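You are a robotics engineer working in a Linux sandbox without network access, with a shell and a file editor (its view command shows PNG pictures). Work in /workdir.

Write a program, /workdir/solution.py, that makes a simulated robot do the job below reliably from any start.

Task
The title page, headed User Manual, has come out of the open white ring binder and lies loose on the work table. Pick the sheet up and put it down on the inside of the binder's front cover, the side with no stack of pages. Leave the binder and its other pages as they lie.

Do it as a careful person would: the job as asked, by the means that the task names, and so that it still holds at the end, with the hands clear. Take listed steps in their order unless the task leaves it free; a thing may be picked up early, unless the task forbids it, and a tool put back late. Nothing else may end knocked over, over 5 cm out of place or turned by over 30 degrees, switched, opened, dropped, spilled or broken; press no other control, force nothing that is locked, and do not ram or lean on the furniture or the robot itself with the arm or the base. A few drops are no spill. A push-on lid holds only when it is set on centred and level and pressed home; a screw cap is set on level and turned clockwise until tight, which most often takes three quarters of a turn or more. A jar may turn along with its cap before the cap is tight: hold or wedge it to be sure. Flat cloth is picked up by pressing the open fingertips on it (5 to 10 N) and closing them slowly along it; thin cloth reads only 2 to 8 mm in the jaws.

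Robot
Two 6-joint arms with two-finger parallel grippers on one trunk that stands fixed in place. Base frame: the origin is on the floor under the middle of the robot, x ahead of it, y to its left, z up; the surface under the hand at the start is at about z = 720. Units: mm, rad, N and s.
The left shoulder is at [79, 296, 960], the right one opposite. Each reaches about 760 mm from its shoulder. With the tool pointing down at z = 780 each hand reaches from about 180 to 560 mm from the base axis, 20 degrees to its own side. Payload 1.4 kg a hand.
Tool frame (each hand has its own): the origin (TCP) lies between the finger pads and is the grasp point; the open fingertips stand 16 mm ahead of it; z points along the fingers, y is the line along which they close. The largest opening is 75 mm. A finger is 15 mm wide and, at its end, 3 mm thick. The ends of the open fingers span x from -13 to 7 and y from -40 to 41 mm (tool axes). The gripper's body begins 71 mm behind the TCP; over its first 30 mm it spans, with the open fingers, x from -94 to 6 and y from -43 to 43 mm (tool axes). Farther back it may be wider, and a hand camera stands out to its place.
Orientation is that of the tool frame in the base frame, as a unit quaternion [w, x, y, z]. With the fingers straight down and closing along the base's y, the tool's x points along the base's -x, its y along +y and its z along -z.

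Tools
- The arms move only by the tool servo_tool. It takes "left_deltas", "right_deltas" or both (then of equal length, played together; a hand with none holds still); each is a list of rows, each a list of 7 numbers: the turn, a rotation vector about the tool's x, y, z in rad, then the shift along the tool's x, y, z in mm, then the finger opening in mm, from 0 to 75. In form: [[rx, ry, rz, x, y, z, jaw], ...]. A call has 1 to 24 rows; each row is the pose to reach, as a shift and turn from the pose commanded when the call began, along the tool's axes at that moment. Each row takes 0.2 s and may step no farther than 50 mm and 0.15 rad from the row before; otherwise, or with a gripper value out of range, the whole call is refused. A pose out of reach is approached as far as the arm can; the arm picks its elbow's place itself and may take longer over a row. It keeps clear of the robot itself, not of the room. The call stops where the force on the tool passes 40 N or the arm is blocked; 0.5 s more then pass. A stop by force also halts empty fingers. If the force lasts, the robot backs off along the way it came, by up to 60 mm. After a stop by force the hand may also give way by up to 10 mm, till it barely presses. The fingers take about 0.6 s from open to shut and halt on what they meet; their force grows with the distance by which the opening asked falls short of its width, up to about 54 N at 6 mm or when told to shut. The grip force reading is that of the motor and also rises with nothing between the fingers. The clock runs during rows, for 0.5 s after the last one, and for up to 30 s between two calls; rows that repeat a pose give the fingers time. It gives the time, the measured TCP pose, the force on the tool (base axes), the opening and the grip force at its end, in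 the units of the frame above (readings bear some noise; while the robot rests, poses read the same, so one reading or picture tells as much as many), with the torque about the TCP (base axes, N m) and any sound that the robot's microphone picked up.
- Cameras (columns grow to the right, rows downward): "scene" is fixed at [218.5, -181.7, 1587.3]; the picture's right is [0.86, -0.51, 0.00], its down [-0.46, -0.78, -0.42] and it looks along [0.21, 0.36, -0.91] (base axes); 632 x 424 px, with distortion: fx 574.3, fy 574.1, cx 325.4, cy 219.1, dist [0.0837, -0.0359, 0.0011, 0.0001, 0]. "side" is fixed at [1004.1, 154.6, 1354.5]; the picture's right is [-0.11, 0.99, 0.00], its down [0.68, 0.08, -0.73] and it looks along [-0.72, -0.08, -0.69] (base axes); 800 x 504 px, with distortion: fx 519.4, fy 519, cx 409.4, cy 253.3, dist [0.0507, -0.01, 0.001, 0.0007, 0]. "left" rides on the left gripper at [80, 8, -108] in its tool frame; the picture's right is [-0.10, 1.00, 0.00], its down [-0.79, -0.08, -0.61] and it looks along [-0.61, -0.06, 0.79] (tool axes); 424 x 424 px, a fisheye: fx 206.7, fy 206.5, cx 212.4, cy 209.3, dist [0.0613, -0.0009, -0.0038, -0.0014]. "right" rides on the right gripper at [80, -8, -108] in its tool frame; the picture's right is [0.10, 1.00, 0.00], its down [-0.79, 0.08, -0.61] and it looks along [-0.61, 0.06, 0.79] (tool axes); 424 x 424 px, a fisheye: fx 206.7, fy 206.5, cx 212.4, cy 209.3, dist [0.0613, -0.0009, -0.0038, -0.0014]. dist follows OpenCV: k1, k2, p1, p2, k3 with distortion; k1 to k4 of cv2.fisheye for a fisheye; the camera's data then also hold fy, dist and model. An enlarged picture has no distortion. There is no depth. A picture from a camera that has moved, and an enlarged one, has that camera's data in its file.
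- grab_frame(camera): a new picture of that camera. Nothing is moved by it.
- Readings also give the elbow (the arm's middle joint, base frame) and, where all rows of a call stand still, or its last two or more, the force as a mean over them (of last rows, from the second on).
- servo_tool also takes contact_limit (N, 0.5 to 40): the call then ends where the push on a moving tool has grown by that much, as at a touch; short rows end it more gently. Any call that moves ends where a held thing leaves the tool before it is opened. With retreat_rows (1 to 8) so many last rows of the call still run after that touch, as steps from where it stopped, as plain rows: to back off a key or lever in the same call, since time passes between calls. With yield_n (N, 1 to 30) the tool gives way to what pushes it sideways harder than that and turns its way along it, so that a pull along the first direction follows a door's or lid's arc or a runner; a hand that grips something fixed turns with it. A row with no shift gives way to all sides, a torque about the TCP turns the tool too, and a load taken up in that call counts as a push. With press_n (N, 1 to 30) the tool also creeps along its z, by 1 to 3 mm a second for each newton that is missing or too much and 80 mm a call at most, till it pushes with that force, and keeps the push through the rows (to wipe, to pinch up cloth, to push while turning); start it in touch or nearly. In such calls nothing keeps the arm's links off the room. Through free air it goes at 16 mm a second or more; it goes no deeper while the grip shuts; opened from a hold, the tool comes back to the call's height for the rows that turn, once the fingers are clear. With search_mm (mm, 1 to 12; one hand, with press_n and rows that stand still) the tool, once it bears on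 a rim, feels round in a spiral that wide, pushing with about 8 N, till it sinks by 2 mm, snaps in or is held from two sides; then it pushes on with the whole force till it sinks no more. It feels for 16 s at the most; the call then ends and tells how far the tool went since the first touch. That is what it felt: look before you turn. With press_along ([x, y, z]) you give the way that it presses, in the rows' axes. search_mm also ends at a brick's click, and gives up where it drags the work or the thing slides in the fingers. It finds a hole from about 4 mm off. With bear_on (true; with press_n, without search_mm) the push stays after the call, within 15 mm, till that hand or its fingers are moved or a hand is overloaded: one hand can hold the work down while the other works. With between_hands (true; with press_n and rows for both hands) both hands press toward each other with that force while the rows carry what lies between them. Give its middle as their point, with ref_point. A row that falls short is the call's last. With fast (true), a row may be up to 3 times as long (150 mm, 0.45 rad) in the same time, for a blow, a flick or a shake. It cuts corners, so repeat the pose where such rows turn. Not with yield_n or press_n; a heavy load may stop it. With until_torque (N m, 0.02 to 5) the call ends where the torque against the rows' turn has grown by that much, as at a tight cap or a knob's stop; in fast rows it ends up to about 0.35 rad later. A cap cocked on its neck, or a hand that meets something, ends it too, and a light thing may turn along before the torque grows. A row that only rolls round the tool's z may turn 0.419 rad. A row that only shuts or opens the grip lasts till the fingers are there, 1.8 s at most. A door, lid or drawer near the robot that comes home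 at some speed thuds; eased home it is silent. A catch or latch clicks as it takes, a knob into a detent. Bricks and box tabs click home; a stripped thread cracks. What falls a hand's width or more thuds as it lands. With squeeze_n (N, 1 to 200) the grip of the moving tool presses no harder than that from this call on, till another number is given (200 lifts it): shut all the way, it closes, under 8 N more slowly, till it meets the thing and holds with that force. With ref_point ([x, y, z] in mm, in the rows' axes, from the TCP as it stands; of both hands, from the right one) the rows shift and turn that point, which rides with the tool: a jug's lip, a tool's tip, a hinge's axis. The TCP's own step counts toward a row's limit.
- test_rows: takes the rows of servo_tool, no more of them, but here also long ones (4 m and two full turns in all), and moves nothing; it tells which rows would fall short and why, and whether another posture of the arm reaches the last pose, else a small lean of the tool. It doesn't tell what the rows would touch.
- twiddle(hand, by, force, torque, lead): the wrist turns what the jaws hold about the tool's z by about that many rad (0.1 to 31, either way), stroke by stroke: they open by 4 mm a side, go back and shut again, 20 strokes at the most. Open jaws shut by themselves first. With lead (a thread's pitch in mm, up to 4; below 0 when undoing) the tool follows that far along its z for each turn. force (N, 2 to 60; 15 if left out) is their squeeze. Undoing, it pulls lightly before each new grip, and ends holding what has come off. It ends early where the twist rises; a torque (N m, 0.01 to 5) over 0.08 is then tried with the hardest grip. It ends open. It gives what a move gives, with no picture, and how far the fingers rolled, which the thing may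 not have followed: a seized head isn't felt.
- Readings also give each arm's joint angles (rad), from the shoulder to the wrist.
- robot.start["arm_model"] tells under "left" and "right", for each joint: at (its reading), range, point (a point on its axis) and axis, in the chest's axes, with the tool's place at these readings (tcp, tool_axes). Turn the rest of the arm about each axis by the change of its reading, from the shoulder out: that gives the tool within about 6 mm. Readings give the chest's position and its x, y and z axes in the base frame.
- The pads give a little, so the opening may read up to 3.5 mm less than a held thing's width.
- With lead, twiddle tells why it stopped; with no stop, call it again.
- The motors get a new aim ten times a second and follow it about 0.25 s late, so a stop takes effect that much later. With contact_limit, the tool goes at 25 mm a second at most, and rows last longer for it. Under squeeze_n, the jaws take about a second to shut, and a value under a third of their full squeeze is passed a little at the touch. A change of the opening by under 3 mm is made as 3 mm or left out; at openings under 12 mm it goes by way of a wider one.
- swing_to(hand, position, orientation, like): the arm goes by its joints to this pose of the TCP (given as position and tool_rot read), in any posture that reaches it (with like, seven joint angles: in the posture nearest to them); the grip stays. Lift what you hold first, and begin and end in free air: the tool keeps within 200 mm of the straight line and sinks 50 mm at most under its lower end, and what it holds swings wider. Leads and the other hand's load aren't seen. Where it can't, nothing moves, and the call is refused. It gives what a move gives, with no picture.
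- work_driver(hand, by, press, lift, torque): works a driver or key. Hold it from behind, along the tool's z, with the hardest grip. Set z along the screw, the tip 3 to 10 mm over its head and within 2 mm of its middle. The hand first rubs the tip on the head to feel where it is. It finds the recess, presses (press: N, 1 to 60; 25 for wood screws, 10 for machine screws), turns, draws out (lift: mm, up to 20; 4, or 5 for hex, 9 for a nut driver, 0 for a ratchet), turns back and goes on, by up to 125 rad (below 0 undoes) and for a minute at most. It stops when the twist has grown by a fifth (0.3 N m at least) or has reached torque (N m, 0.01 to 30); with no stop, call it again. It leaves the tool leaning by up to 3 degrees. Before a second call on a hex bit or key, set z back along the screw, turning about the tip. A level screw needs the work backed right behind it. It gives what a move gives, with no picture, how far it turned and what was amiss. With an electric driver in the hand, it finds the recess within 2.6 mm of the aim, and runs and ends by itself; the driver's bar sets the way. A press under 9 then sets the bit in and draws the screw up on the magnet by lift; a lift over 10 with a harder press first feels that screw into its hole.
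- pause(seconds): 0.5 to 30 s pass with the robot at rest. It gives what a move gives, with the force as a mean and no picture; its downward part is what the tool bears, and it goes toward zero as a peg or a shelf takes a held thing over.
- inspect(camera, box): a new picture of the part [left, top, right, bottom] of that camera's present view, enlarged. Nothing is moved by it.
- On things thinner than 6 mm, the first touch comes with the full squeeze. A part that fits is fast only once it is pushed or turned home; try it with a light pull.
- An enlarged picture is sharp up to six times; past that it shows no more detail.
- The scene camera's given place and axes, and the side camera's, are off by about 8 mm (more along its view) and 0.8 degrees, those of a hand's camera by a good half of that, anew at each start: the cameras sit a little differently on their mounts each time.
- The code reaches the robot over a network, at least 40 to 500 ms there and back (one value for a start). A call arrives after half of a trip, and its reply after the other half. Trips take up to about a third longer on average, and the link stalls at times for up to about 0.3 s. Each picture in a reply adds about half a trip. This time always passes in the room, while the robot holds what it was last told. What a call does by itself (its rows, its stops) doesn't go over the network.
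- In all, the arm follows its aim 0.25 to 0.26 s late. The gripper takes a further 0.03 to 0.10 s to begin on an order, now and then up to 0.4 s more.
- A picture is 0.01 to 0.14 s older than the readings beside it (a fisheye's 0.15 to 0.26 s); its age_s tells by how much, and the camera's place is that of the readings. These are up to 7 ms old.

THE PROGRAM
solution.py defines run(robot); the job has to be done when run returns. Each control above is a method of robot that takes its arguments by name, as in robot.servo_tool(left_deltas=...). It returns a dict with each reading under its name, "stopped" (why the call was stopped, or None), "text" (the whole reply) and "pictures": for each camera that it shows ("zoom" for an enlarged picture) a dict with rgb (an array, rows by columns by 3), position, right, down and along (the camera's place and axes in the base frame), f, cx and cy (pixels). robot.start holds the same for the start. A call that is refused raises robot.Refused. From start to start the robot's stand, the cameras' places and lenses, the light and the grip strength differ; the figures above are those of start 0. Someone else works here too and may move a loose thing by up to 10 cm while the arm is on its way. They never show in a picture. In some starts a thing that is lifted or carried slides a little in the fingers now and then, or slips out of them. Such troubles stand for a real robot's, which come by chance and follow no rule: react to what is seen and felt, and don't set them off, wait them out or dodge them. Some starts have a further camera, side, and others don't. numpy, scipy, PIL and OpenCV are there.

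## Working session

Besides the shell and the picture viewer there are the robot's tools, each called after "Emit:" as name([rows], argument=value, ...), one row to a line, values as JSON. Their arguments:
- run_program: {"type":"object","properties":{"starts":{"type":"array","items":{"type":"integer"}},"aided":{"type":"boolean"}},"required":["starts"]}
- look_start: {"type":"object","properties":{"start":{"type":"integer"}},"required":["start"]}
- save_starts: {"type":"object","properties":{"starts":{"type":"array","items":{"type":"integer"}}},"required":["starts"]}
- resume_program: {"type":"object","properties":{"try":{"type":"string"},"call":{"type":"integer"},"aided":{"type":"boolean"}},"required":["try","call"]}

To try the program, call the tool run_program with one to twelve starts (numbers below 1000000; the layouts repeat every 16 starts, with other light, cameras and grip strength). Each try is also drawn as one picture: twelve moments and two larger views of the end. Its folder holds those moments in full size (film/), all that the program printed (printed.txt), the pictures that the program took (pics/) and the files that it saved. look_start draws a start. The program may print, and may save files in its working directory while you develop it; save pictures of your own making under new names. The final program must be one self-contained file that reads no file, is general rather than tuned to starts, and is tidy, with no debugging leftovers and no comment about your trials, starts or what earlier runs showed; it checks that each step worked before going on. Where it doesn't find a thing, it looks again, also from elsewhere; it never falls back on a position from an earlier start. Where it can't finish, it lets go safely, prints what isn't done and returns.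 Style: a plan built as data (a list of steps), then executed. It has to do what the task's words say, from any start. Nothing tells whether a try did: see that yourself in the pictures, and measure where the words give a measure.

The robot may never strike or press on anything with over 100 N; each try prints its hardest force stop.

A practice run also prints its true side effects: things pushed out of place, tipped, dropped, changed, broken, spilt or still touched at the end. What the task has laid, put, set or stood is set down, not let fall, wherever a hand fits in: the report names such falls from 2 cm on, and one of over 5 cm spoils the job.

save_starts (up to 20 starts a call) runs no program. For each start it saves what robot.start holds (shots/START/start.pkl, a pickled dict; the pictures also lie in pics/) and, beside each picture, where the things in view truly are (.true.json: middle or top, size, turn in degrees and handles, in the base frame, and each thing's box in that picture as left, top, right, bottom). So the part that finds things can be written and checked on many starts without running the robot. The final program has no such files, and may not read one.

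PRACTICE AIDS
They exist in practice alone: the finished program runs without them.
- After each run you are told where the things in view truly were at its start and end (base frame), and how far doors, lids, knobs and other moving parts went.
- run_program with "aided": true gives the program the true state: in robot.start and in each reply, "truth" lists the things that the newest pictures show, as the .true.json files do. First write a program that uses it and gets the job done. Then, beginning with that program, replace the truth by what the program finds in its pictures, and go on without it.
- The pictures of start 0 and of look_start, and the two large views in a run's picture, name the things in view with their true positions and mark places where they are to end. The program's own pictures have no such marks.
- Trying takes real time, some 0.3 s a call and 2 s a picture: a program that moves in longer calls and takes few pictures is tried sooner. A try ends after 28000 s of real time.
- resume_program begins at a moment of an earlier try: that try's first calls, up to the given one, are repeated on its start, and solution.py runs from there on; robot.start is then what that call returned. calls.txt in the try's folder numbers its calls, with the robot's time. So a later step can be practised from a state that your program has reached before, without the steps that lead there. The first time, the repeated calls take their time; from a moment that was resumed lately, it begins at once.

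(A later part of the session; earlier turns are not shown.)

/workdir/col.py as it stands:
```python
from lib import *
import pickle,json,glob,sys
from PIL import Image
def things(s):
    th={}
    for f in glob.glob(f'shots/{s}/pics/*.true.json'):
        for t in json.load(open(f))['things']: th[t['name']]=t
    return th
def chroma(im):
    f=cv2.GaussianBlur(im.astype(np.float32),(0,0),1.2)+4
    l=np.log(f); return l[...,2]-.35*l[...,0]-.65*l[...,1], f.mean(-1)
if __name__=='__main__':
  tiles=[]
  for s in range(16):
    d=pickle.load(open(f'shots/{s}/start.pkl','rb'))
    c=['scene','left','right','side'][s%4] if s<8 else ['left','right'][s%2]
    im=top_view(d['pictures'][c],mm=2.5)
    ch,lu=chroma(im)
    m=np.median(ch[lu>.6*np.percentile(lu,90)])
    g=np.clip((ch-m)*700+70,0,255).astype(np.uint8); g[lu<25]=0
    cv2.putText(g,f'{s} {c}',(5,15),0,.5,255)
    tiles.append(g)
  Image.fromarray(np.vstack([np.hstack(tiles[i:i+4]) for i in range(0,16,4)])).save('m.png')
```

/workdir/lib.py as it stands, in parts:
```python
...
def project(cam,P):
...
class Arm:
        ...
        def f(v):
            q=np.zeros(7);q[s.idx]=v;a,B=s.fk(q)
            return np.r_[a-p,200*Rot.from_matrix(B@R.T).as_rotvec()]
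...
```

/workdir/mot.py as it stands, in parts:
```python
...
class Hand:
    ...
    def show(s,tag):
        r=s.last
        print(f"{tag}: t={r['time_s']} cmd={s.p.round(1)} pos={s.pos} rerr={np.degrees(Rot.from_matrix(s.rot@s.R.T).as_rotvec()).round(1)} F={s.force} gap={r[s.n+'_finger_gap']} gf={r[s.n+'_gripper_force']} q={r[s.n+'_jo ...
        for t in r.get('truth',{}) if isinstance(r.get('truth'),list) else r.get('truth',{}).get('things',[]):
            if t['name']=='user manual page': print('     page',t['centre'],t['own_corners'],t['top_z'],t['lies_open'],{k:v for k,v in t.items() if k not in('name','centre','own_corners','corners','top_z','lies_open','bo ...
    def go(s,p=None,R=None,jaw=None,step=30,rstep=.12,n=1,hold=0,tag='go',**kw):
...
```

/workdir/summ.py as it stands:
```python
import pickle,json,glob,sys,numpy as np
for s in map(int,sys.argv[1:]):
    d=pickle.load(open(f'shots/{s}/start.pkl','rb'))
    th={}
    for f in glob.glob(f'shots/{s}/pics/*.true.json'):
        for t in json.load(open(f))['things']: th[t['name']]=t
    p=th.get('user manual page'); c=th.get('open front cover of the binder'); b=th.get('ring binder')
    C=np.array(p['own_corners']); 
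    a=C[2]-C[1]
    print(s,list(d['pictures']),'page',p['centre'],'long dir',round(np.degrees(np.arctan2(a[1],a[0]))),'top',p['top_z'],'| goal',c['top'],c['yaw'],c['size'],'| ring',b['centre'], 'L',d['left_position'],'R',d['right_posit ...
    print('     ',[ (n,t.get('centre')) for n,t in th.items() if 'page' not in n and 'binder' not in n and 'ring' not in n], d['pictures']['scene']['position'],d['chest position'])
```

```bash
cd /workdir; cat > col2.py <<'E'
from col import *
rows=[]
for s in range(36):
    d=pickle.load(open(f'shots/{s}/start.pkl','rb')); th=things(s)
    ring=np.array(th['ring binder']['centre']); a=np.radians(5.7); u=np.array([np.cos(a),np.sin(a),0]); v=np.array([-u[1],u[0],0])
    out=f'{s:2d}'
    for c in ['left','right','side']:
        cam=d['pictures'][c]; ch,lu=chroma(cam['rgb'])
        def at(cu,cv,hu,hv):
            P=np.array([ring+u*(cu+i)+v*(cv+j) for i in np.linspace(-hu,hu,15) for j in np.linspace(-hv,hv,15)]);P[:,2]=721
            uv=project(cam,P).astype(np.float32)[None]
            C=cv2.remap(ch,uv[...,0],uv[...,1],1)[0];Lu=cv2.remap(lu,uv[...,0],uv[...,1],1)[0]
            k=Lu>.6*Lu.max(); return np.median(C[k]),np.std(C[k]),np.median(Lu[k])
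        t=at(50,400,60,60);cv_=at(40,140,70,70);p=at(0,-110,90,60);f=at(50,640,60,40)
        out+=f' |{c[0]} T{t[0]:+.2f} sd{t[1]:.3f} L{t[2]:3.0f} C{cv_[0]-t[0]:+.3f} P{p[0]-t[0]:+.3f} F{f[0]-t[0]:+.2f} {f[2]/t[2]:.2f}'
    print(out)
E
python3 col2.py; python3 summ.py $(seq 16 35) | grep page | cut -c1-130
python3 - <<'E'
from col import *
# average binder-frame view from the side camera
tiles=[]
for s in (7,3,4):
    d=pickle.load(open(f'shots/{s}/start.pkl','rb')); th=things(s);cam=d['pictures']['side']
    ring=np.array(th['ring binder']['centre']); a=np.radians(5.7); u=np.array([np.cos(a),np.sin(a),0]); v=np.array([-u[1],u[0],0])
    U,V=np.meshgrid(np.arange(200,-200,-.5),np.arange(330,-330,-.5),indexing='ij')
    P=ring+U[...,None]*u+V[...,None]*v;P[...,2]=723
    uv=project(cam,P).astype(np.float32)
    im=cv2.remap(cam['rgb'],uv[...,0],uv[...,1],cv2.INTER_CUBIC)
    for k in range(-300,301,50): cv2.line(im,((330-k)*2,0),((330-k)*2,20),(255,0,0)); cv2.putText(im,str(k),((330-k)*2,35),0,.4,(255,0,0))
    for k in range(-150,151,50): cv2.line(im,(0,(200-k)*2),(20,(200-k)*2),(255,0,0))
    tiles.append(im)
Image.fromarray(tiles[0]).save('m.png')
E
```

```text
 0 |l T-0.15 sd0.011 L155 C+0.048 P+0.117 F-0.18 0.45 |r T-0.16 sd0.009 L155 C+0.048 P+0.124 F+nan nan |s T-0.12 sd0.009 L145 C+0.048 P+0.121 F-0.15 0.45
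 1 |l T-0.10 sd0.009 L146 C+0.042 P+0.118 F-0.17 0.42 |r T-0.13 sd0.007 L161 C+0.037 P+0.120 F+nan nan |s T-0.13 sd0.008 L150 C+0.036 P+0.121 F-0.16 0.46
 2 |l T-0.14 sd0.006 L186 C+0.053 P+0.113 F-0.18 0.42 |r T-0.08 sd0.010 L146 C+0.054 P+0.120 F+nan nan |s T-0.13 sd0.009 L142 C+0.050 P+0.117 F-0.17 0.42
 3 |l T-0.10 sd0.003 L166 C+0.051 P+0.113 F-0.25 0.38 |r T-0.10 sd0.006 L165 C+0.052 P+0.116 F-0.19 0.37 |s T-0.13 sd0.005 L151 C+0.048 P+0.113 F-0.17 0.44
 4 |l T-0.09 sd0.012 L148 C+0.062 P+0.131 F-0.16 0.49 |r T-0.12 sd0.008 L127 C+0.059 P+0.136 F+nan nan |s T-0.09 sd0.009 L127 C+0.062 P+0.135 F-0.14 0.54
 5 |l T-0.14 sd0.010 L122 C+0.069 P+0.130 F-0.17 0.44 |r T-0.17 sd0.009 L140 C+0.061 P+0.128 F+nan nan |s T-0.11 sd0.009 L126 C+0.060 P+0.129 F-0.25 0.43
 6 |l T-0.16 sd0.011 L128 C+0.076 P+0.137 F-0.16 0.48 |r T-0.18 sd0.011 L143 C+0.060 P+0.128 F+nan nan |s T-0.13 sd0.011 L119 C+0.066 P+0.134 F-0.25 0.47
 7 |l T-0.11 sd0.003 L197 C+0.053 P+0.110 F-0.18 0.43 |r T-0.08 sd0.002 L184 C+0.051 P+0.111 F-0.03 0.74 |s T-0.08 sd0.002 L170 C+0.048 P+0.113 F-0.16 0.42
 8 |l T-0.17 sd0.007 L134 C+0.076 P+0.141 F-0.15 0.55 |r T-0.11 sd0.004 L130 C+0.071 P+0.140 F+nan nan |s T-0.18 sd0.007 L125 C+0.068 P+0.138 F-0.17 0.58
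 9 |l T-0.13 sd0.012 L163 C+0.054 P+0.119 F-0.17 0.45 |r T-0.12 sd0.011 L160 C+0.048 P+0.120 F+nan nan |s T-0.14 sd0.012 L129 C+0.050 P+0.121 F-0.17 0.41
10 |l T-0.11 sd0.012 L152 C+0.063 P+0.125 F-0.16 0.50 |r T-0.16 sd0.009 L121 C+0.074 P+0.141 F+nan nan |s T-0.12 sd0.014 L137 C+0.053 P+0.111 F+nan nan
11 |l T-0.12 sd0.011 L166 C+0.051 P+0.111 F-0.18 0.42 |r T-0.23 sd0.008 L182 C+0.053 P+0.115 F-0.25 0.36 |s T-0.11 sd0.010 L160 C+0.046 P+0.112 F-0.24 0.39
12 |l T-0.16 sd0.012 L154 C+0.049 P+0.124 F-0.17 0.50 |r T-0.13 sd0.011 L151 C+0.032 P+0.120 F+nan nan |s T-0.18 sd0.010 L150 C+0.038 P+0.120 F-0.15 0.54
13 |l T-0.23 sd0.007 L121 C+0.083 P+0.144 F-0.16 0.50 |r T-0.25 sd0.012 L105 C+0.071 P+0.142 F+nan nan |s T-0.26 sd0.005 L125 C+0.074 P+0.142 F-0.25 0.45
14 |l T-0.23 sd0.016 L154 C+0.074 P+0.128 F-0.18 0.49 |r T-0.13 sd0.009 L175 C+0.076 P+0.129 F-0.25 0.42 |s T-0.20 sd0.014 L143 C+0.069 P+0.134 F-0.15 0.52
15 |l T-0.09 sd0.010 L163 C+0.056 P+0.113 F-0.18 0.42 |r T-0.12 sd0.017 L164 C+0.061 P+0.122 F-0.20 0.38 |s T-0.13 sd0.010 L156 C+0.048 P+0.113 F-0.16 0.46
16 |l T-0.16 sd0.013 L150 C+0.064 P+0.129 F-0.17 0.47 |r T-0.19 sd0.011 L143 C+0.065 P+0.138 F+nan nan |s T-0.17 sd0.011 L142 C+0.067 P+0.136 F-0.14 0.52
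17 |l T-0.06 sd0.005 L177 C+0.037 P+0.112 F-0.18 0.43 |r T-0.09 sd0.004 L190 C+0.029 P+0.113 F+nan nan |s T-0.09 sd0.003 L172 C+0.030 P+0.113 F-0.16 0.48
18 |l T-0.15 sd0.004 L207 C+0.053 P+0.115 F-0.19 0.40 |r T-0.16 sd0.006 L178 C+0.043 P+0.114 F+nan nan |s T-0.13 sd0.005 L187 C+0.042 P+0.111 F-0.16 0.45
19 |l T-0.08 sd0.004 L159 C+0.051 P+0.111 F-0.19 0.40 |r T-0.13 sd0.004 L164 C+0.049 P+0.114 F-0.24 0.35 |s T-0.11 sd0.004 L160 C+0.045 P+0.111 F-0.27 0.37
20 |l T-0.13 sd0.008 L173 C+0.056 P+0.110 F-0.18 0.43 |r T-0.15 sd0.003 L194 C+0.052 P+0.115 F-0.18 0.40 |s T-0.16 sd0.006 L174 C+0.045 P+0.110 F-0.26 0.42
21 |l T-0.15 sd0.014 L126 C+0.063 P+0.128 F-0.18 0.46 |r T-0.14 sd0.010 L143 C+0.052 P+0.121 F+nan nan |s T-0.14 sd0.012 L135 C+0.058 P+0.129 F-0.15 0.49
22 |l T-0.20 sd0.013 L125 C+0.067 P+0.127 F-0.19 0.41 |r T-0.19 sd0.005 L165 C+0.049 P+0.116 F+nan nan |s T-0.18 sd0.012 L167 C+0.062 P+0.127 F-0.25 0.44
23 |l T-0.09 sd0.011 L146 C+0.060 P+0.122 F-0.18 0.42 |r T-0.11 sd0.012 L181 C+0.057 P+0.120 F-0.04 0.79 |s T-0.09 sd0.009 L139 C+0.050 P+0.117 F-0.16 0.45
24 |l T-0.09 sd0.007 L137 C+0.074 P+0.133 F-0.16 0.52 |r T-0.08 sd0.008 L138 C+0.067 P+0.133 F-0.16 0.47 |s T-0.09 sd0.007 L122 C+0.063 P+0.130 F-0.16 0.55
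25 |l T-0.08 sd0.013 L156 C+0.054 P+0.119 F-0.17 0.47 |r T-0.13 sd0.010 L149 C+0.058 P+0.129 F+nan nan |s T-0.17 sd0.012 L136 C+0.054 P+0.126 F-0.15 0.50
26 |l T-0.17 sd0.011 L134 C+0.066 P+0.131 F-0.17 0.41 |r T-0.16 sd0.010 L119 C+0.066 P+0.137 F+nan nan |s T-0.20 sd0.010 L125 C+0.063 P+0.134 F-0.27 0.39
27 |l T-0.10 sd0.013 L131 C+0.059 P+0.122 F-0.18 0.45 |r T-0.13 sd0.012 L156 C+0.063 P+0.128 F-0.17 0.45 |s T-0.16 sd0.012 L147 C+0.057 P+0.123 F-0.26 0.44
28 |l T-0.12 sd0.009 L134 C+0.050 P+0.129 F-0.17 0.48 |r T-0.12 sd0.003 L162 C+0.027 P+0.117 F+nan nan |s T-0.12 sd0.007 L133 C+0.043 P+0.130 F-0.14 0.55
29 |l T-0.15 sd0.013 L175 C+0.055 P+0.118 F-0.19 0.42 |r T-0.21 sd0.010 L154 C+0.051 P+0.119 F+nan nan |s T-0.17 sd0.012 L144 C+0.064 P+0.132 F-0.15 0.43
30 |l T-0.06 sd0.002 L219 C+0.051 P+0.099 F-0.18 0.40 |r T-0.06 sd0.002 L180 C+0.044 P+0.108 F+nan nan |s T-0.04 sd0.002 L206 C+0.042 P+0.107 F-0.26 0.38
31 |l T-0.14 sd0.010 L168 C+0.053 P+0.115 F-0.19 0.42 |r T-0.18 sd0.011 L165 C+0.060 P+0.127 F+nan nan |s T-0.16 sd0.011 L150 C+0.050 P+0.117 F-0.16 0.47
32 |l T-0.12 sd0.012 L168 C+0.051 P+0.116 F-0.17 0.45 |r T-0.11 sd0.009 L164 C+0.056 P+0.127 F+nan nan |s T-0.14 sd0.011 L144 C+0.053 P+0.124 F-0.17 0.39
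33 |l T-0.09 sd0.011 L152 C+0.057 P+0.120 F-0.17 0.46 |r T-0.04 sd0.008 L148 C+0.057 P+0.124 F+nan nan |s T-0.11 sd0.009 L137 C+0.058 P+0.128 F-0.15 0.49
34 |l T-0.12 sd0.012 L156 C+0.053 P+0.115 F-0.18 0.43 |r T-0.14 sd0.013 L143 C+0.056 P+0.122 F-0.27 0.37 |s T-0.11 sd0.011 L156 C+0.052 P+0.119 F-0.23 0.43
35 |l T-0.06 sd0.003 L178 C+0.049 P+0.110 F-0.25 0.38 |r T-0.14 sd0.010 L176 C+0.052 P+0.115 F-0.26 0.37 |s T-0.15 sd0.007 L153 C+0.048 P+0.114 F-0.26 0.39
16 ['scene', 'right', 'left', 'side'] page [701.0, 118.0, 720.0] long dir 6 top 721.0 | goal [338.0, 68.0, 723.0] 96.0 [220.0, 280
17 ['scene', 'right', 'left', 'side'] page [651.0, 168.0, 720.0] long dir 6 top 721.0 | goal [288.0, 118.0, 723.0] 96.0 [220.0, 28
18 ['scene', 'right', 'left', 'side'] page [701.0, 218.0, 720.0] long dir 6 top 721.0 | goal [338.0, 168.0, 723.0] 96.0 [220.0, 28
19 ['scene', 'right', 'left', 'side'] page [751.0, 168.0, 720.0] long dir 6 top 721.0 | goal [388.0, 118.0, 723.0] 96.0 [220.0, 28
20 ['scene', 'right', 'left', 'side'] page [701.0, 118.0, 720.0] long dir 6 top 721.0 | goal [338.0, 68.0, 723.0] 96.0 [220.0, 280
21 ['scene', 'right', 'left', 'side'] page [651.0, 168.0, 720.0] long dir 6 top 721.0 | goal [288.0, 118.0, 723.0] 96.0 [220.0, 28
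22 ['scene', 'right', 'left', 'side'] page [701.0, 218.0, 720.0] long dir 6 top 721.0 | goal [338.0, 168.0, 723.0] 96.0 [220.0, 28
23 ['scene', 'right', 'left', 'side'] page [751.0, 168.0, 720.0] long dir 6 top 721.0 | goal [388.0, 118.0, 723.0] 96.0 [220.0, 28
24 ['scene', 'right', 'left', 'side'] page [701.0, 118.0, 720.0] long dir 6 top 721.0 | goal [338.0, 68.0, 723.0] 96.0 [220.0, 280
25 ['scene', 'right', 'left', 'side'] page [651.0, 168.0, 720.0] long dir 6 top 721.0 | goal [288.0, 118.0, 723.0] 96.0 [220.0, 28
26 ['scene', 'right', 'left', 'side'] page [701.0, 218.0, 720.0] long dir 6 top 721.0 | goal [338.0, 168.0, 723.0] 96.0 [220.0, 28
27 ['scene', 'right', 'left', 'side'] page [751.0, 168.0, 720.0] long dir 6 top 721.0 | goal [388.0, 118.0, 723.0] 96.0 [220.0, 28
28 ['scene', 'right', 'left', 'side'] page [651.0, 168.0, 720.0] long dir 6 top 721.0 | goal [288.0, 118.0, 723.0] 96.0 [220.0, 28
29 ['scene', 'right', 'left', 'side'] page [701.0, 218.0, 720.0] long dir 6 top 721.0 | goal [338.0, 168.0, 723.0] 96.0 [220.0, 28
30 ['scene', 'right', 'left', 'side'] page [751.0, 168.0, 720.0] long dir 6 top 721.0 | goal [388.0, 118.0, 723.0] 96.0 [220.0, 28
31 ['scene', 'right', 'left', 'side'] page [751.0, 168.0, 720.0] long dir 6 top 721.0 | goal [388.0, 118.0, 723.0] 96.0 [220.0, 28
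32 ['scene', 'right', 'left', 'side'] page [701.0, 118.0, 720.0] long dir 6 top 721.0 | goal [338.0, 68.0, 723.0] 96.0 [220.0, 280
33 ['scene', 'right', 'left', 'side'] page [651.0, 168.0, 720.0] long dir 6 top 721.0 | goal [288.0, 118.0, 723.0] 96.0 [220.0, 28
34 ['scene', 'right', 'left', 'side'] page [701.0, 218.0, 720.0] long dir 6 top 721.0 | goal [338.0, 168.0, 723.0] 96.0 [220.0, 28
35 ['scene', 'right', 'left', 'side'] page [751.0, 168.0, 720.0] long dir 6 top 721.0 | goal [388.0, 118.0, 723.0] 96.0 [220.0, 28
numpy/_core/fromnumeric.py:3860: RuntimeWarning: Mean of empty slice.
  return _methods._mean(a, axis=axis, dtype=dtype,
numpy/_core/_methods.py:144: RuntimeWarning: invalid value encountered in divide
  ret = ret.dtype.type(ret / rcount)
numpy/_core/_methods.py:222: RuntimeWarning: Degrees of freedom <= 0 for slice
  ret = _var(a, axis=axis, dtype=dtype, out=out, ddof=ddof,
numpy/_core/_methods.py:180: RuntimeWarning: invalid value encountered in divide
  arrmean = um.true_divide(arrmean, div, out=arrmean,
numpy/_core/_methods.py:214: RuntimeWarning: invalid value encountered in divide
  ret = ret.dtype.type(ret / rcount)
```

View /workdir/m.png

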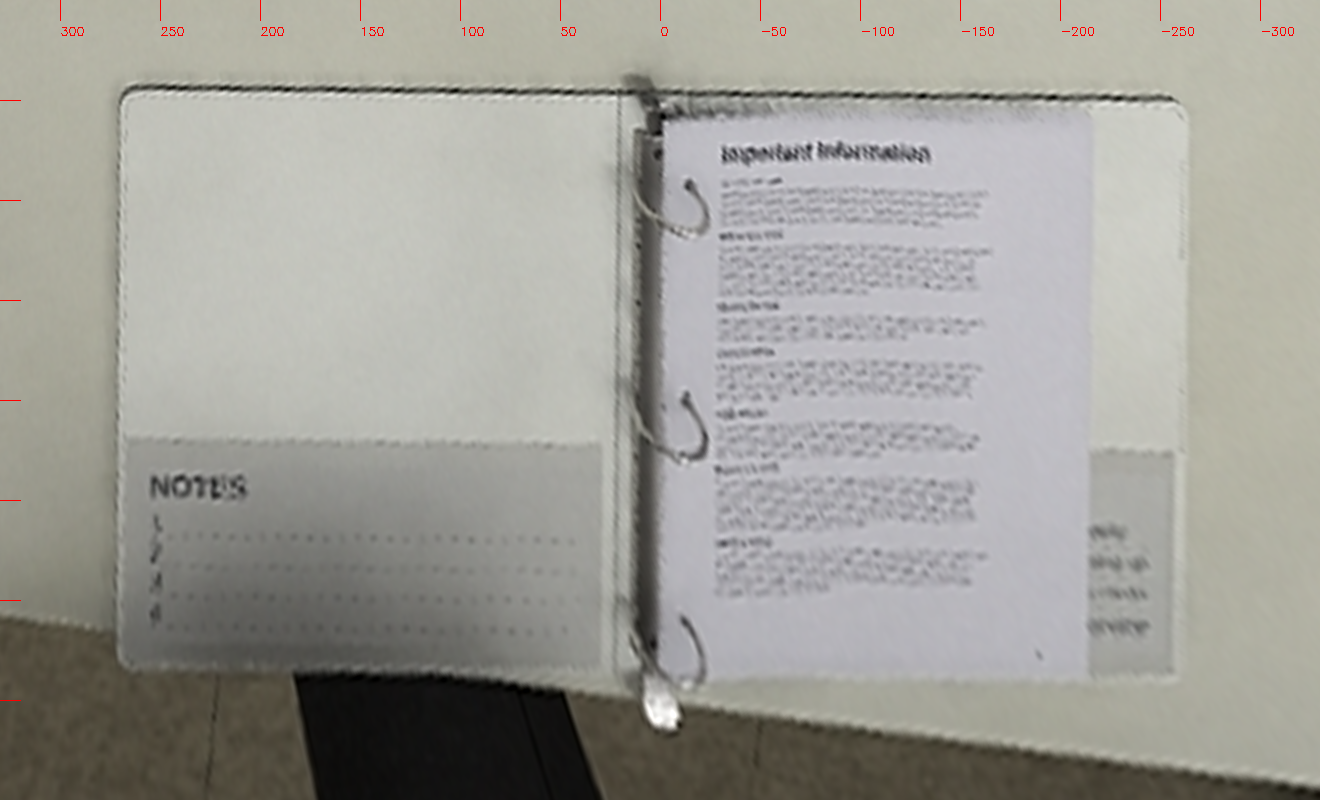

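```bash
cd /workdir; python3 - <<'E'
from lib import *
import json
exec(open('mot.py').read())
cam=json.load(open('runs/003_start1/pics/002_left.json'))
# silhouette points of the shut hand -> tool frame, on plane x=0
px=np.array([[211,182],[160,274],[267,274],[161,257],[263,254],[189,220],[130,280],[312,288]],float)
x=(px[:,0]-cam['cx'])/cam['f'];y=(px[:,1]-cam['cy'])/cam['fy'];td=np.hypot(x,y);t=td.copy();k=cam['dist']
for _ in range(8): t=td/(1+t**2*(k[0]+t**2*(k[1]+t**2*(k[2]+t**2*k[3]))))
d=np.stack([x/td*np.sin(t),y/td*np.sin(t),np.cos(t)],-1)
M=np.array([[-0.10,1,0],[-.79,-.08,-.61],[-.61,-.06,.79]]);D=d@M;c=np.array([80,8,-108])
print((c+D*(-80/D[:,0])[:,None]).round())
E
cat > vision.py <<'E'
import cv2
import numpy as np
from scipy.optimize import least_squares
from scipy.spatial.transform import Rotation

TABLE_Z = 720.0
COVER_Z = TABLE_Z + 3.0
STACK_Z = TABLE_Z + 7.0
SHEET = np.array([139.5, 108.0])      # half length and half width of a page
BINDER = np.array([146.0, 268.0])     # half length and half width of the open binder
STACK_OFFSET = -102.0                 # from the spine to the middle of the pages
UP = np.array([0.0, 0.0, 1.0])


def turn_z(angle):
    return Rotation.from_rotvec(UP * angle).as_matrix()


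def wrap(angle, period=2 * np.pi):
    return (angle + period / 2) % period - period / 2


def to_local(pose, xy):
    """Points of the table plane in the frame of a pose (x, y, heading)."""
    return (np.asarray(xy) - pose[:2]) @ turn_z(pose[2])[:2, :2]


def to_base(pose, local):
    return np.asarray(local) @ turn_z(pose[2])[:2, :2].T + pose[:2]


def outside(local, half):
    """How far points lie outside a centred rectangle (negative within it)."""
    return np.max(np.abs(local) - half, axis=-1)


def hand_pose(reply, side):
    w, x, y, z = reply[side + "_tool_rot"]
    return (np.array(reply[side + "_position"], float),
            Rotation.from_quat([x, y, z, w]).as_matrix())


class View:
    """A picture of the left hand's camera, read as tones: table 0, cover about 0.5, paper 1."""

    CELL = 4.0
    GRID = np.stack(np.meshgrid(np.arange(0, 1152, CELL), np.arange(-552, 800, CELL),
                                indexing="ij"), -1)

    def __init__(self, picture, reply):
        self.camera = picture
        self.axes = np.array([picture["right"], picture["down"], picture["along"]], float)
        self.origin = np.array(picture["position"], float)
        self.pivot = hand_pose(reply, "left")[0]
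        self.error = np.zeros(3)
        rgb = cv2.GaussianBlur(picture["rgb"].astype(np.float32), (0, 0), 0.8) + 4
        blue = (np.log(rgb) @ np.float32([-0.35, -0.65, 1.0])).astype(np.float32)
        light = rgb.mean(-1)
        self.rays = self._pixel_rays(blue.shape)
        self.clear = (self.rays @ self.axes[2] > np.cos(1.12)) & ~self._robot_mask(reply)
        top_light, top_clear = self.from_above(light), self.from_above(self.clear) > 0.99
        bright = np.percentile(top_light[top_clear], 90)
        lit = self.from_above(cv2.GaussianBlur(blue, (0, 0), 2))[top_clear & (top_light > 0.7 * bright)]
        table = np.median(lit[lit < np.percentile(lit, 20) + 0.025])
        paper = lit[lit > table + 0.09]
        span = np.clip(np.median(paper) - table, 0.095, 0.15) if paper.size > 300 else 0.125
        self.tone = ((blue - table) / span).astype(np.float32)
        self.lit = light > 0.3 * bright

    def _stretch(self, angle):
        k = self.camera["dist"]
        s = angle * angle
        return 1 + s * (k[0] + s * (k[1] + s * (k[2] + s * k[3])))

    def _pixel_rays(self, shape):
        cam = self.camera
        rows, cols = np.indices(shape)
        x, y = (cols - cam["cx"]) / cam["f"], (rows - cam["cy"]) / cam["fy"]
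        radius = np.hypot(x, y) + 1e-9
        angle = radius
        for _ in range(6):
            angle = radius / self._stretch(angle)
        scale = np.sin(angle) / radius
        return np.stack([x * scale, y * scale, np.cos(angle)], -1) @ self.axes

    def _pixels(self, directions):
        cam = self.camera
        x, y, z = np.moveaxis(directions @ self.axes.T, -1, 0)
        radius = np.hypot(x, y) + 1e-9
        angle = np.minimum(np.arctan2(radius, z), 1.6)
        scale = angle * self._stretch(angle) / radius
        return np.stack([cam["cx"] + cam["f"] * x * scale,
                         cam["cy"] + cam["fy"] * y * scale], -1).astype(np.float32)

    def _robot_mask(self, reply):
        """Pixels that show this hand's fingers and body, or the other arm."""
        mask = np.zeros(self.rays.shape[:2], np.uint8)
        position, axes = hand_pose(reply, "left")
        half = reply["left_finger_gap"] / 2
        outlines = [[(0, s * (half - 6), 24), (0, s * (half + 6), 24), (0, s * (half + 27), -48),
                     (0, s * (half + 28), -110), (-90, s * (half - 6), -71)] for s in (-1, 1)]
        outlines.append([(0, y, z) for y in (-52, 52) for z in (-62, -110, -220)])
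        for outline in outlines:
            corners = self._pixels(position + np.array(outline) @ axes.T - self.origin)
            cv2.fillConvexPoly(mask, cv2.convexHull(corners.astype(np.int32)), 1)
        position, axes = hand_pose(reply, "right")
        elbow = np.array(reply["right_elbow"], float)
        wrist = position + axes @ [-44, 0, -240]
        for point in np.vstack([np.linspace(position - 50 * axes[:, 2], wrist, 6),
                                np.linspace(wrist, elbow, 6), position + axes @ [50, 0, -108]]):
            offset = point - self.origin
            mask[self.rays @ offset > np.sqrt(max(offset @ offset - 75.0 ** 2, 0))] = 1
        return mask > 0

    def _corrected(self, error):
        """The camera's place and its turn, given the hand's error (two tilts and a height)."""
        turn = Rotation.from_rotvec([error[0], error[1], 0]).as_matrix()
        return self.pivot + turn @ (self.origin - self.pivot) + UP * error[2], turn

    def from_above(self, image):
        origin, turn = self._corrected(self.error)
        points = np.dstack([self.GRID, np.full(self.GRID.shape[:2], TABLE_Z)])
        return cv2.remap(image.astype(np.float32), self._pixels((points - origin) @ turn),
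                         None, cv2.INTER_LINEAR)

    def tones_from_above(self):
        """The tone of each cell of the table plane, and whether it is seen."""
        tone = self.from_above(cv2.GaussianBlur(self.tone, (0, 0), 1.2))
        return tone, self.from_above(self.clear & self.lit) > 0.99

    def on_plane(self, rays, error):
        """A function that tells where these rays meet a given height."""
        origin, turn = self._corrected(error)
        rays = rays @ turn.T
        slope = rays[:, :2] / np.maximum(-rays[:, 2:], 0.05)
        return lambda z: origin[:2] + slope * (origin[2] - z)


def best_match(layers, reach, headings, allowed=None):
    """The pose at which shapes best agree with their evidence; layers: (evidence, shape)."""
    steps = np.arange(-reach, reach + 1, View.CELL)
    patch = np.stack(np.meshgrid(steps, steps, indexing="ij"), -1)
    best_score, best_pose = -np.inf, None
    for heading in headings:
        local = to_local(np.array([0, 0, heading]), patch)
        score = sum(cv2.filter2D(np.float32(evidence), -1, np.float32(shape(local)),
                                 borderType=cv2.BORDER_CONSTANT) for evidence, shape in layers)
        if allowed is not None:
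            score = np.where(allowed, score, -np.inf)
        cell = np.unravel_index(np.argmax(score), score.shape)
        if score[cell] > best_score:
            best_score, best_pose = score[cell], np.append(View.GRID[cell], heading)
    return best_pose


def in_stack(local):
    return outside(local - [0, STACK_OFFSET], SHEET) < 0


def search_binder(view, last):
    """A coarse pose of the binder: its heading runs along the spine, the front cover lies left of it."""
    tone, seen = view.tones_from_above()
    paper = seen * np.clip((tone - 0.76) / 0.12, -1, 1)
    table = seen * np.clip((0.17 - tone) / 0.1, -1, 1)
    cover = -np.maximum(paper, table) if last is None else -table
    layers = [(paper, in_stack),
              (cover, lambda p: (outside(p, BINDER) < 0) & ~in_stack(p)),
              (table, lambda p: np.abs(outside(p, BINDER) - 20) < 20)]
    if last is None:
        return best_match(layers, 360, np.radians(np.arange(0, 360, 5)))
    return best_match(layers, 360, last[2] + np.radians(np.arange(-35, 36, 5)),
                      np.linalg.norm(View.GRID - last[:2], axis=-1) < 140)


def search_sheet(view, binder):
    """A coarse pose of the paper that the binder's own pages don't explain."""
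    tone, seen = view.tones_from_above()
    paper = seen * np.clip((tone - 0.76) / 0.12, -1, 1)
    pages = outside(to_local(binder, View.GRID) - [0, STACK_OFFSET], SHEET + 8) < 0
    paper = np.where(pages, -0.1, paper)
    layers = [(paper, lambda p: (outside(p, SHEET) < 0) - 1.0 * (np.abs(outside(p, SHEET) - 10) < 10))]
    return best_match(layers, 208, np.radians(np.arange(-90, 90, 4)))


def model_tone(at, binder, sheet, cover_tone, softness):
    """The tone that the pixels would have with the binder and the sheet at these poses."""
    def share(distance):
        return 0.5 - 0.5 * np.tanh(distance / softness)

    tone = cover_tone * share(outside(to_local(binder, at(COVER_Z)), BINDER))
    tone += (1 - tone) * share(outside(to_local(binder, at(STACK_Z)) - [0, STACK_OFFSET], SHEET))
    if sheet is not None:
        tone += (1 - tone) * share(outside(to_local(sheet, at(TABLE_Z + 1.5)), SHEET))
    return tone


def refine(view, binder, sheet, edge, softnesses):
    """Fits the poses and the camera's error to the picture's pixels."""
    usable = view.clear & view.lit & (view.rays[..., 2] < -0.3)
    usable[::2, ::2] = usable[1::2, 1::2] = False
    rays, tone = view.rays[usable], np.clip(view.tone[usable], -0.15, 1.3)
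    start = np.concatenate([[0, 0, 0, 0.45], binder, [] if sheet is None else sheet])
    slack = np.array([0.05, 0.05, 4, 0.1] + [40, 40, 0.2] * 2)[:start.size]
    values = np.concatenate([view.error, start[3:]])
    for softness in softnesses:
        at = view.on_plane(rays, values[:3])
        xy = at(TABLE_Z)
        local = to_local(values[4:7], xy)
        gaps = [outside(local, BINDER), outside(local - [0, STACK_OFFSET], SHEET)]
        if sheet is not None:
            gaps.append(outside(to_local(values[7:], xy), SHEET))
        near = (np.min(np.abs(gaps), axis=0) < 2.5 * softness + 6)
        near &= outside(local, [BINDER[0] + 20, 20]) > 0
        if edge is not None:
            near &= to_local(edge, xy)[:, 1] < 15
        chosen = np.flatnonzero(near)
        chosen = chosen[::1 + chosen.size // 7000]

        def residuals(v):
            model = model_tone(view.on_plane(rays[chosen], v[:3]), v[4:7],
                               None if sheet is None else v[7:], v[3], softness)
            return np.concatenate([model - tone[chosen], 0.25 * (v - start) / slack])

        values = least_squares(residuals, values, x_scale=slack, loss="soft_l1", f_scale=0.3,
                               max_nfev=12).x
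    view.error = values[:3]
    return values[4:7], None if sheet is None else values[7:]


def find_edge(view):
    """The table's left edge as a pose on it that heads along it, with the floor to its left."""
    tone, seen = view.tones_from_above()
    clear = view.from_above(view.clear) > 0.99
    top = seen & (tone > -0.6)
    floor = clear & ~top
    bare = top & (tone < 0.3)
    span = 5
    inner = np.all([np.roll(bare, k, 1) for k in range(span)], axis=0)
    outer = np.all([np.roll(floor, -k, 1) for k in range(1, 2 * span)], axis=0)
    points = View.GRID[inner & outer] + [0, View.CELL / 2]
    best = np.zeros(len(points), bool)
    for heading in np.radians(np.arange(-30, 30.1, 1.0)) if len(points) else []:
        across = to_local(np.array([0, 0, heading]), points)[:, 1]
        near = np.abs(across[:, None] - across) < 4
        most = near[np.argmax(near.sum(1))]
        best = most if most.sum() > best.sum() else best
    if best.sum() < 30:
        return None
    x, y = points[best].T
    return np.array([x.mean(), y.mean(), np.arctan(np.polyfit(x, y, 1)[0])])


def agreement(view, binder, sheet):
    """How much of the binder's and the sheet's outline is seen, and seen as the poses say."""
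    tone, seen = view.tones_from_above()
    local = to_local(binder, View.GRID)
    to_binder = outside(local, BINDER)
    to_pages = outside(local - [0, STACK_OFFSET], SHEET)
    to_sheet = outside(to_local(sheet, View.GRID), SHEET)

    def rate(region, good):
        count = (region & seen).sum()
        return count / max(region.sum(), 1), (region & seen & good).sum() / max(count, 1)

    return {"binder": rate((np.abs(to_binder) > 6) & (np.abs(to_binder) < 26) & (to_sheet > 6),
                           (tone > 0.17) == (to_binder < 0)),
            "sheet": rate((np.abs(to_sheet) > 6) & (np.abs(to_sheet) < 26) & (to_pages > 6),
                          (tone > 0.76) == (to_sheet < 0))}
E
cat > vt.py <<'E'
from vision import *
import pickle,json,glob,sys,time
from col import things
from PIL import Image
def draw(view,binder,sheet,edge,txt=''):
    tone,seen=view.tones_from_above()
    g=np.clip(tone*110+90,0,255).astype(np.uint8); im=np.dstack([g]*3); im[~seen]=(40,0,60)
    im=cv2.resize(im,None,fx=2,fy=2,interpolation=cv2.INTER_NEAREST)
    def px(p): q=(np.array(p)-View.GRID[0,0])/2+.5; return (q[...,::-1]*8).round().astype(np.int32)
    S=np.array([[1,1],[1,-1],[-1,-1],[-1,1]])
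    if binder is not None:
        cv2.polylines(im,[px(to_base(binder,S*BINDER))],True,(0,255,0),1,cv2.LINE_AA,3)
        cv2.polylines(im,[px(to_base(binder,S*SHEET+[0,STACK_OFFSET]))],True,(0,200,255),1,cv2.LINE_AA,3)
    if sheet is not None: cv2.polylines(im,[px(to_base(sheet,S*SHEET))],True,(255,0,0),1,cv2.LINE_AA,3)
    if edge is not None: cv2.polylines(im,[px(to_base(edge,[[-500,0],[500,0]]))],False,(255,255,0),1,cv2.LINE_AA,3)
    im=np.ascontiguousarray(im[::-1,::-1]); cv2.putText(im,txt,(5,20),0,.6,(255,255,0),2); return im
def tpose(t):
    C=np.array(t['own_corners'])[:,:2];a=(C[2]-C[1])+(C[3]-C[0]);return np.array([*C.mean(0),np.arctan2(a[1],a[0])])
if __name__=='__main__':
  tiles=[]
  for s in map(int,sys.argv[1:]):
    d=pickle.load(open(f'shots/{s}/start.pkl','rb')); th=things(s)
    t0=time.time()
    v=View(d['pictures']['left'],d)
    b=search_binder(v,None); b,_=refine(v,b,None,None,[14,6])
    sh=search_sheet(v,b); e=find_edge(v); b,sh=refine(v,b,sh,e,[10,5,3]); e=find_edge(v)
    ag=agreement(v,b,sh)
    tb=np.array([*th['ring binder']['centre'][:2],np.radians(5.6)]); ts=tpose(th['user manual page'])
    f=lambda p:f'({p[0]:5.1f} {p[1]:5.1f} {np.degrees(p[2]):5.1f})'
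    rel=np.append(to_local(b,sh[:2])-to_local(tb,ts[:2]),sh[2]-b[2]-ts[2]+tb[2])
    print(s,'err',np.degrees(v.error[:2]).round(1),v.error[2].round(1),'B',f(b-tb),'S',f(sh-ts),'rel',f(rel),'edge',None if e is None else (round(-to_local(e,b[:2])[1]),round(np.degrees(e[2]-b[2]),1)),{k:np.round(x,2).tolist() for k,x in ag.items()},round(time.time()-t0,1))
    tiles.append(cv2.resize(draw(v,b,sh,e,str(s)),None,fx=.66,fy=.66,interpolation=cv2.INTER_AREA))
  tiles=tiles[:12]
  while len(tiles)%4: tiles.append(tiles[0]*0)
  Image.fromarray(np.vstack([np.hstack(tiles[i:i+4]) for i in range(0,len(tiles),4)])).save('m.png')
E
python3 vt.py $(seq 0 35)
```

```text
[[  0.  -1.  30.]
 [  0. -25. -52.]
 [  0.  25. -55.]
 [  0. -27. -41.]
 [  0.  25. -44.]
 [  0. -14. -13.]
 [  0. -40. -56.]
 [  0.  44. -66.]]
0 err [-2.1 -0.7] 0.2 B (  6.9  -2.4   0.1) S (  3.2  -1.0  -0.3) rel ( -3.5   1.4  -0.4) edge (536, np.float64(-5.3)) {'binder': [0.85, 0.99], 'sheet': [0.46, 1.0]} 4.7
1 err [ 0.3 -0.4] 7.8 B (  4.9   0.9   0.3) S (  1.4   2.2   0.0) rel ( -2.7  -0.3  -0.3) edge (538, np.float64(-6.6)) {'binder': [0.69, 0.99], 'sheet': [0.63, 0.99]} 3.9
2 err [-0.3 -1. ] 0.1 B (  2.1  -1.7  -0.4) S (  1.1  -3.5  -0.4) rel ( -2.0   0.5  -0.0) edge (539, np.float64(-5.9)) {'binder': [0.69, 0.99], 'sheet': [0.56, 0.98]} 3.8
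3 err [ 2.8 -2.8] 2.6 B ( 14.5   2.6   3.5) S (  0.4  26.9   3.8) rel ( -2.9   3.9   0.3) edge (539, np.float64(-5.9)) {'binder': [0.81, 0.99], 'sheet': [0.67, 0.99]} 4.8
4 err [0.8 0.7] 3.7 B (  9.3  -0.6   2.1) S (-27.9 -22.3 -88.0) rel (-35.1 -30.1 -90.1) edge (537, np.float64(-5.9)) {'binder': [0.65, 0.99], 'sheet': [0.3, 1.0]} 4.2
5 err [-1.9 -0.8] -3.9 B ( -6.9   1.5  -1.2) S ( -6.7  -2.6  -1.2) rel ( -2.8   3.2  -0.1) edge (538, np.float64(-6.1)) {'binder': [0.65, 0.99], 'sheet': [0.51, 1.0]} 5.3
6 err [1.6 2.3] 3.5 B ( -3.7   7.9  -0.8) S (-25.1 -27.1 -88.3) rel (-26.2 -27.7 -87.5) edge (544, np.float64(-6.5)) {'binder': [0.61, 0.99], 'sheet': [0.45, 0.95]} 4.8
7 err [-0.  -2.8] -7.6 B ( -0.2   6.4   0.3) S ( -4.6   9.4   0.4) rel ( -3.5   1.6   0.1) edge (538, np.float64(-5.6)) {'binder': [0.82, 0.98], 'sheet': [0.56, 0.98]} 3.8
8 err [0.3 2.7] 2.6 B (-12.9  -5.8  -2.2) S (-38.5 -51.0 -91.8) rel (-33.5 -29.6 -89.6) edge (537, np.float64(-6.4)) {'binder': [0.72, 0.99], 'sheet': [0.32, 1.0]} 4.6
9 err [0.6 4.5] -8.5 B (  8.2   0.4   3.0) S (-28.6 -14.5 -85.7) rel (-32.2 -28.8 -88.7) edge (537, np.float64(-7.7)) {'binder': [0.7, 0.96], 'sheet': [0.4, 0.99]} 4.7
10 err [1.8 3.2] -4.1 B (  8.7   4.2   1.3) S (  2.6  14.2   1.3) rel ( -2.0   2.5   0.0) edge (541, np.float64(-5.3)) {'binder': [0.59, 0.99], 'sheet': [0.5, 1.0]} 3.6
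11 err [ 0.8 -1.8] 9.3 B (  5.2  -1.2   0.6) S (  1.5   3.8   0.5) rel ( -1.7   1.3  -0.2) edge (542, np.float64(-6.6)) {'binder': [0.63, 0.98], 'sheet': [0.31, 1.0]} 4.6
12 err [3.1 3.1] -5.1 B (-15.3   3.0  -2.0) S (-11.4  -8.5  -2.1) rel ( -1.6   0.8  -0.1) edge (543, np.float64(-6.1)) {'binder': [0.76, 0.99], 'sheet': [0.58, 1.0]} 4.6
13 err [ 0.4 -0.4] -8.0 B (  3.3  -3.6   2.0) S ( -7.7   9.3   2.0) rel ( -4.9   1.7   0.1) edge (537, np.float64(-7.2)) {'binder': [0.72, 0.99], 'sheet': [0.38, 1.0]} 5.8
14 err [-0.9 -0.5] -0.8 B (-17.2   3.5  -2.6) S (-13.2  -9.7  -2.2) rel ( -3.0   2.8   0.3) edge (539, np.float64(-5.7)) {'binder': [0.75, 0.96], 'sheet': [0.35, 1.0]} 5.9
15 err [2.  0.3] 2.5 B (  6.8   1.6   1.4) S (  0.5  11.1   1.5) rel ( -2.0   1.4   0.2) edge (538, np.float64(-5.4)) {'binder': [0.74, 0.99], 'sheet': [0.33, 1.0]} 5.6
16 err [-2.1 -0.2] -7.6 B ( -2.4  -0.8   0.3) S (-34.3 -32.7 -89.7) rel (-34.4 -30.3 -90.0) edge (538, np.float64(-6.6)) {'binder': [0.72, 0.99], 'sheet': [0.3, 1.0]} 4.9
17 err [0.3 0.3] 1.2 B ( -2.3   0.4  -0.5) S ( -2.7  -1.8  -0.7) rel ( -1.8   1.0  -0.2) edge (541, np.float64(-6.6)) {'binder': [0.48, 0.99], 'sheet': [0.66, 1.0]} 4.8
18 err [-0.5 -1.4] -4.6 B ( -1.3   3.6   0.1) S ( -4.2   4.6  -0.1) rel ( -2.5   0.4  -0.2) edge (539, np.float64(-5.9)) {'binder': [0.8, 0.97], 'sheet': [0.49, 0.99]} 5.2
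19 err [ 3.2 -1.7] -1.0 B ( 21.6   4.0   3.2) S (  8.7  26.0   3.3) rel ( -2.8   3.2   0.2) edge (538, np.float64(-5.3)) {'binder': [0.75, 0.99], 'sheet': [0.46, 0.99]} 5.2
20 err [1.3 0.8] 5.8 B ( 30.0  -2.3   2.8) S ( 19.5  15.9   2.7) rel ( -1.8   1.8  -0.0) edge (542, np.float64(-5.9)) {'binder': [0.7, 0.99], 'sheet': [0.44, 1.0]} 4.8
21 err [-2.1 -0.8] 6.0 B ( -0.4  -1.8  -1.1) S ( -0.2  -7.3  -1.2) rel ( -2.9   1.7  -0.1) edge (536, np.float64(-5.9)) {'binder': [0.69, 0.98], 'sheet': [0.38, 1.0]} 3.7
22 err [0.2 2.9] 2.5 B (  0.2   5.3  -0.7) S ( -1.1   2.4  -1.0) rel ( -3.1   1.4  -0.4) edge (539, np.float64(-6.8)) {'binder': [0.64, 0.99], 'sheet': [0.28, 1.0]} 3.5
23 err [-0.3 -2.7] -2.3 B (  2.1   0.5   0.4) S ( -2.1   5.5   0.6) rel ( -2.8   3.1   0.3) edge (538, np.float64(-6.5)) {'binder': [0.7, 0.98], 'sheet': [0.32, 1.0]} 3.5
24 err [0.3 2.9] -1.5 B ( -0.2  -5.6  -2.0) S (-23.0 -49.3 -91.2) rel (-30.2 -29.7 -89.2) edge (539, np.float64(-5.5)) {'binder': [0.74, 0.99], 'sheet': [0.33, 0.99]} 4.0
25 err [-0.1  1. ] -6.2 B ( 18.2  -7.1   2.9) S (  6.3  10.2   2.4) rel ( -3.0   0.1  -0.5) edge (533, np.float64(-6.0)) {'binder': [0.68, 0.96], 'sheet': [0.34, 1.0]} 4.2
26 err [-1.2  4. ] 6.4 B (  7.6   1.7   1.0) S (  1.0   8.5   0.9) rel ( -3.4   0.9  -0.2) edge (537, np.float64(-6.8)) {'binder': [0.72, 0.99], 'sheet': [0.31, 1.0]} 3.6
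27 err [ 0.4 -2.2] -0.3 B ( 11.3  -1.0   0.9) S (  5.8   6.7   0.9) rel ( -2.5   2.3  -0.0) edge (538, np.float64(-5.6)) {'binder': [0.77, 0.99], 'sheet': [0.37, 1.0]} 3.3
28 err [2. 3.] -9.7 B ( -9.6   1.7  -1.9) S ( -5.9 -10.9  -2.2) rel ( -1.8  -0.6  -0.3) edge (539, np.float64(-5.8)) {'binder': [0.57, 0.97], 'sheet': [0.51, 1.0]} 3.3
29 err [ 0.4 -2.2] -10.1 B (  7.1   4.6   1.8) S ( -1.1  16.4   1.8) rel ( -2.8   1.3   0.0) edge (536, np.float64(-5.7)) {'binder': [0.72, 0.99], 'sheet': [0.36, 1.0]} 3.8
30 err [-1.3 -0.6] -1.6 B (-12.4  -4.2  -2.2) S (-36.4 -49.7 -92.1) rel (-32.0 -30.1 -89.9) edge (542, np.float64(-6.0)) {'binder': [0.8, 0.94], 'sheet': [0.3, 0.98]} 4.1
31 err [ 2.7 -0.4] -7.2 B (  3.0  -5.1   1.0) S ( -2.0   2.9   0.9) rel ( -1.8   2.2  -0.1) edge (537, np.float64(-5.5)) {'binder': [0.76, 0.99], 'sheet': [0.39, 1.0]} 3.4
32 err [-2.3 -1.1] 2.9 B ( 10.1  -2.2   0.9) S (  4.6   4.1   0.7) rel ( -2.9   1.5  -0.1) edge (535, np.float64(-5.9)) {'binder': [0.85, 0.99], 'sheet': [0.42, 1.0]} 3.8
33 err [-0.2  0.2] -8.5 B ( -3.7  -3.8   0.4) S ( -9.2  -1.4   0.0) rel ( -4.3   0.4  -0.4) edge (532, np.float64(-6.4)) {'binder': [0.69, 0.94], 'sheet': [0.37, 1.0]} 3.2
34 err [-0.8 -1.4] -5.2 B ( -7.1   0.5  -0.3) S ( -8.8  -1.0  -0.3) rel ( -2.6   0.9   0.0) edge (536, np.float64(-6.0)) {'binder': [0.71, 0.99], 'sheet': [0.29, 0.99]} 3.1
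35 err [ 3.  -2.5] -3.3 B ( 12.0   7.7   3.1) S ( -1.1  30.6   3.6) rel ( -3.0   4.6   0.5) edge (540, np.float64(-5.6)) {'binder': [0.79, 0.99], 'sheet': [0.61, 0.99]} 3.2
```

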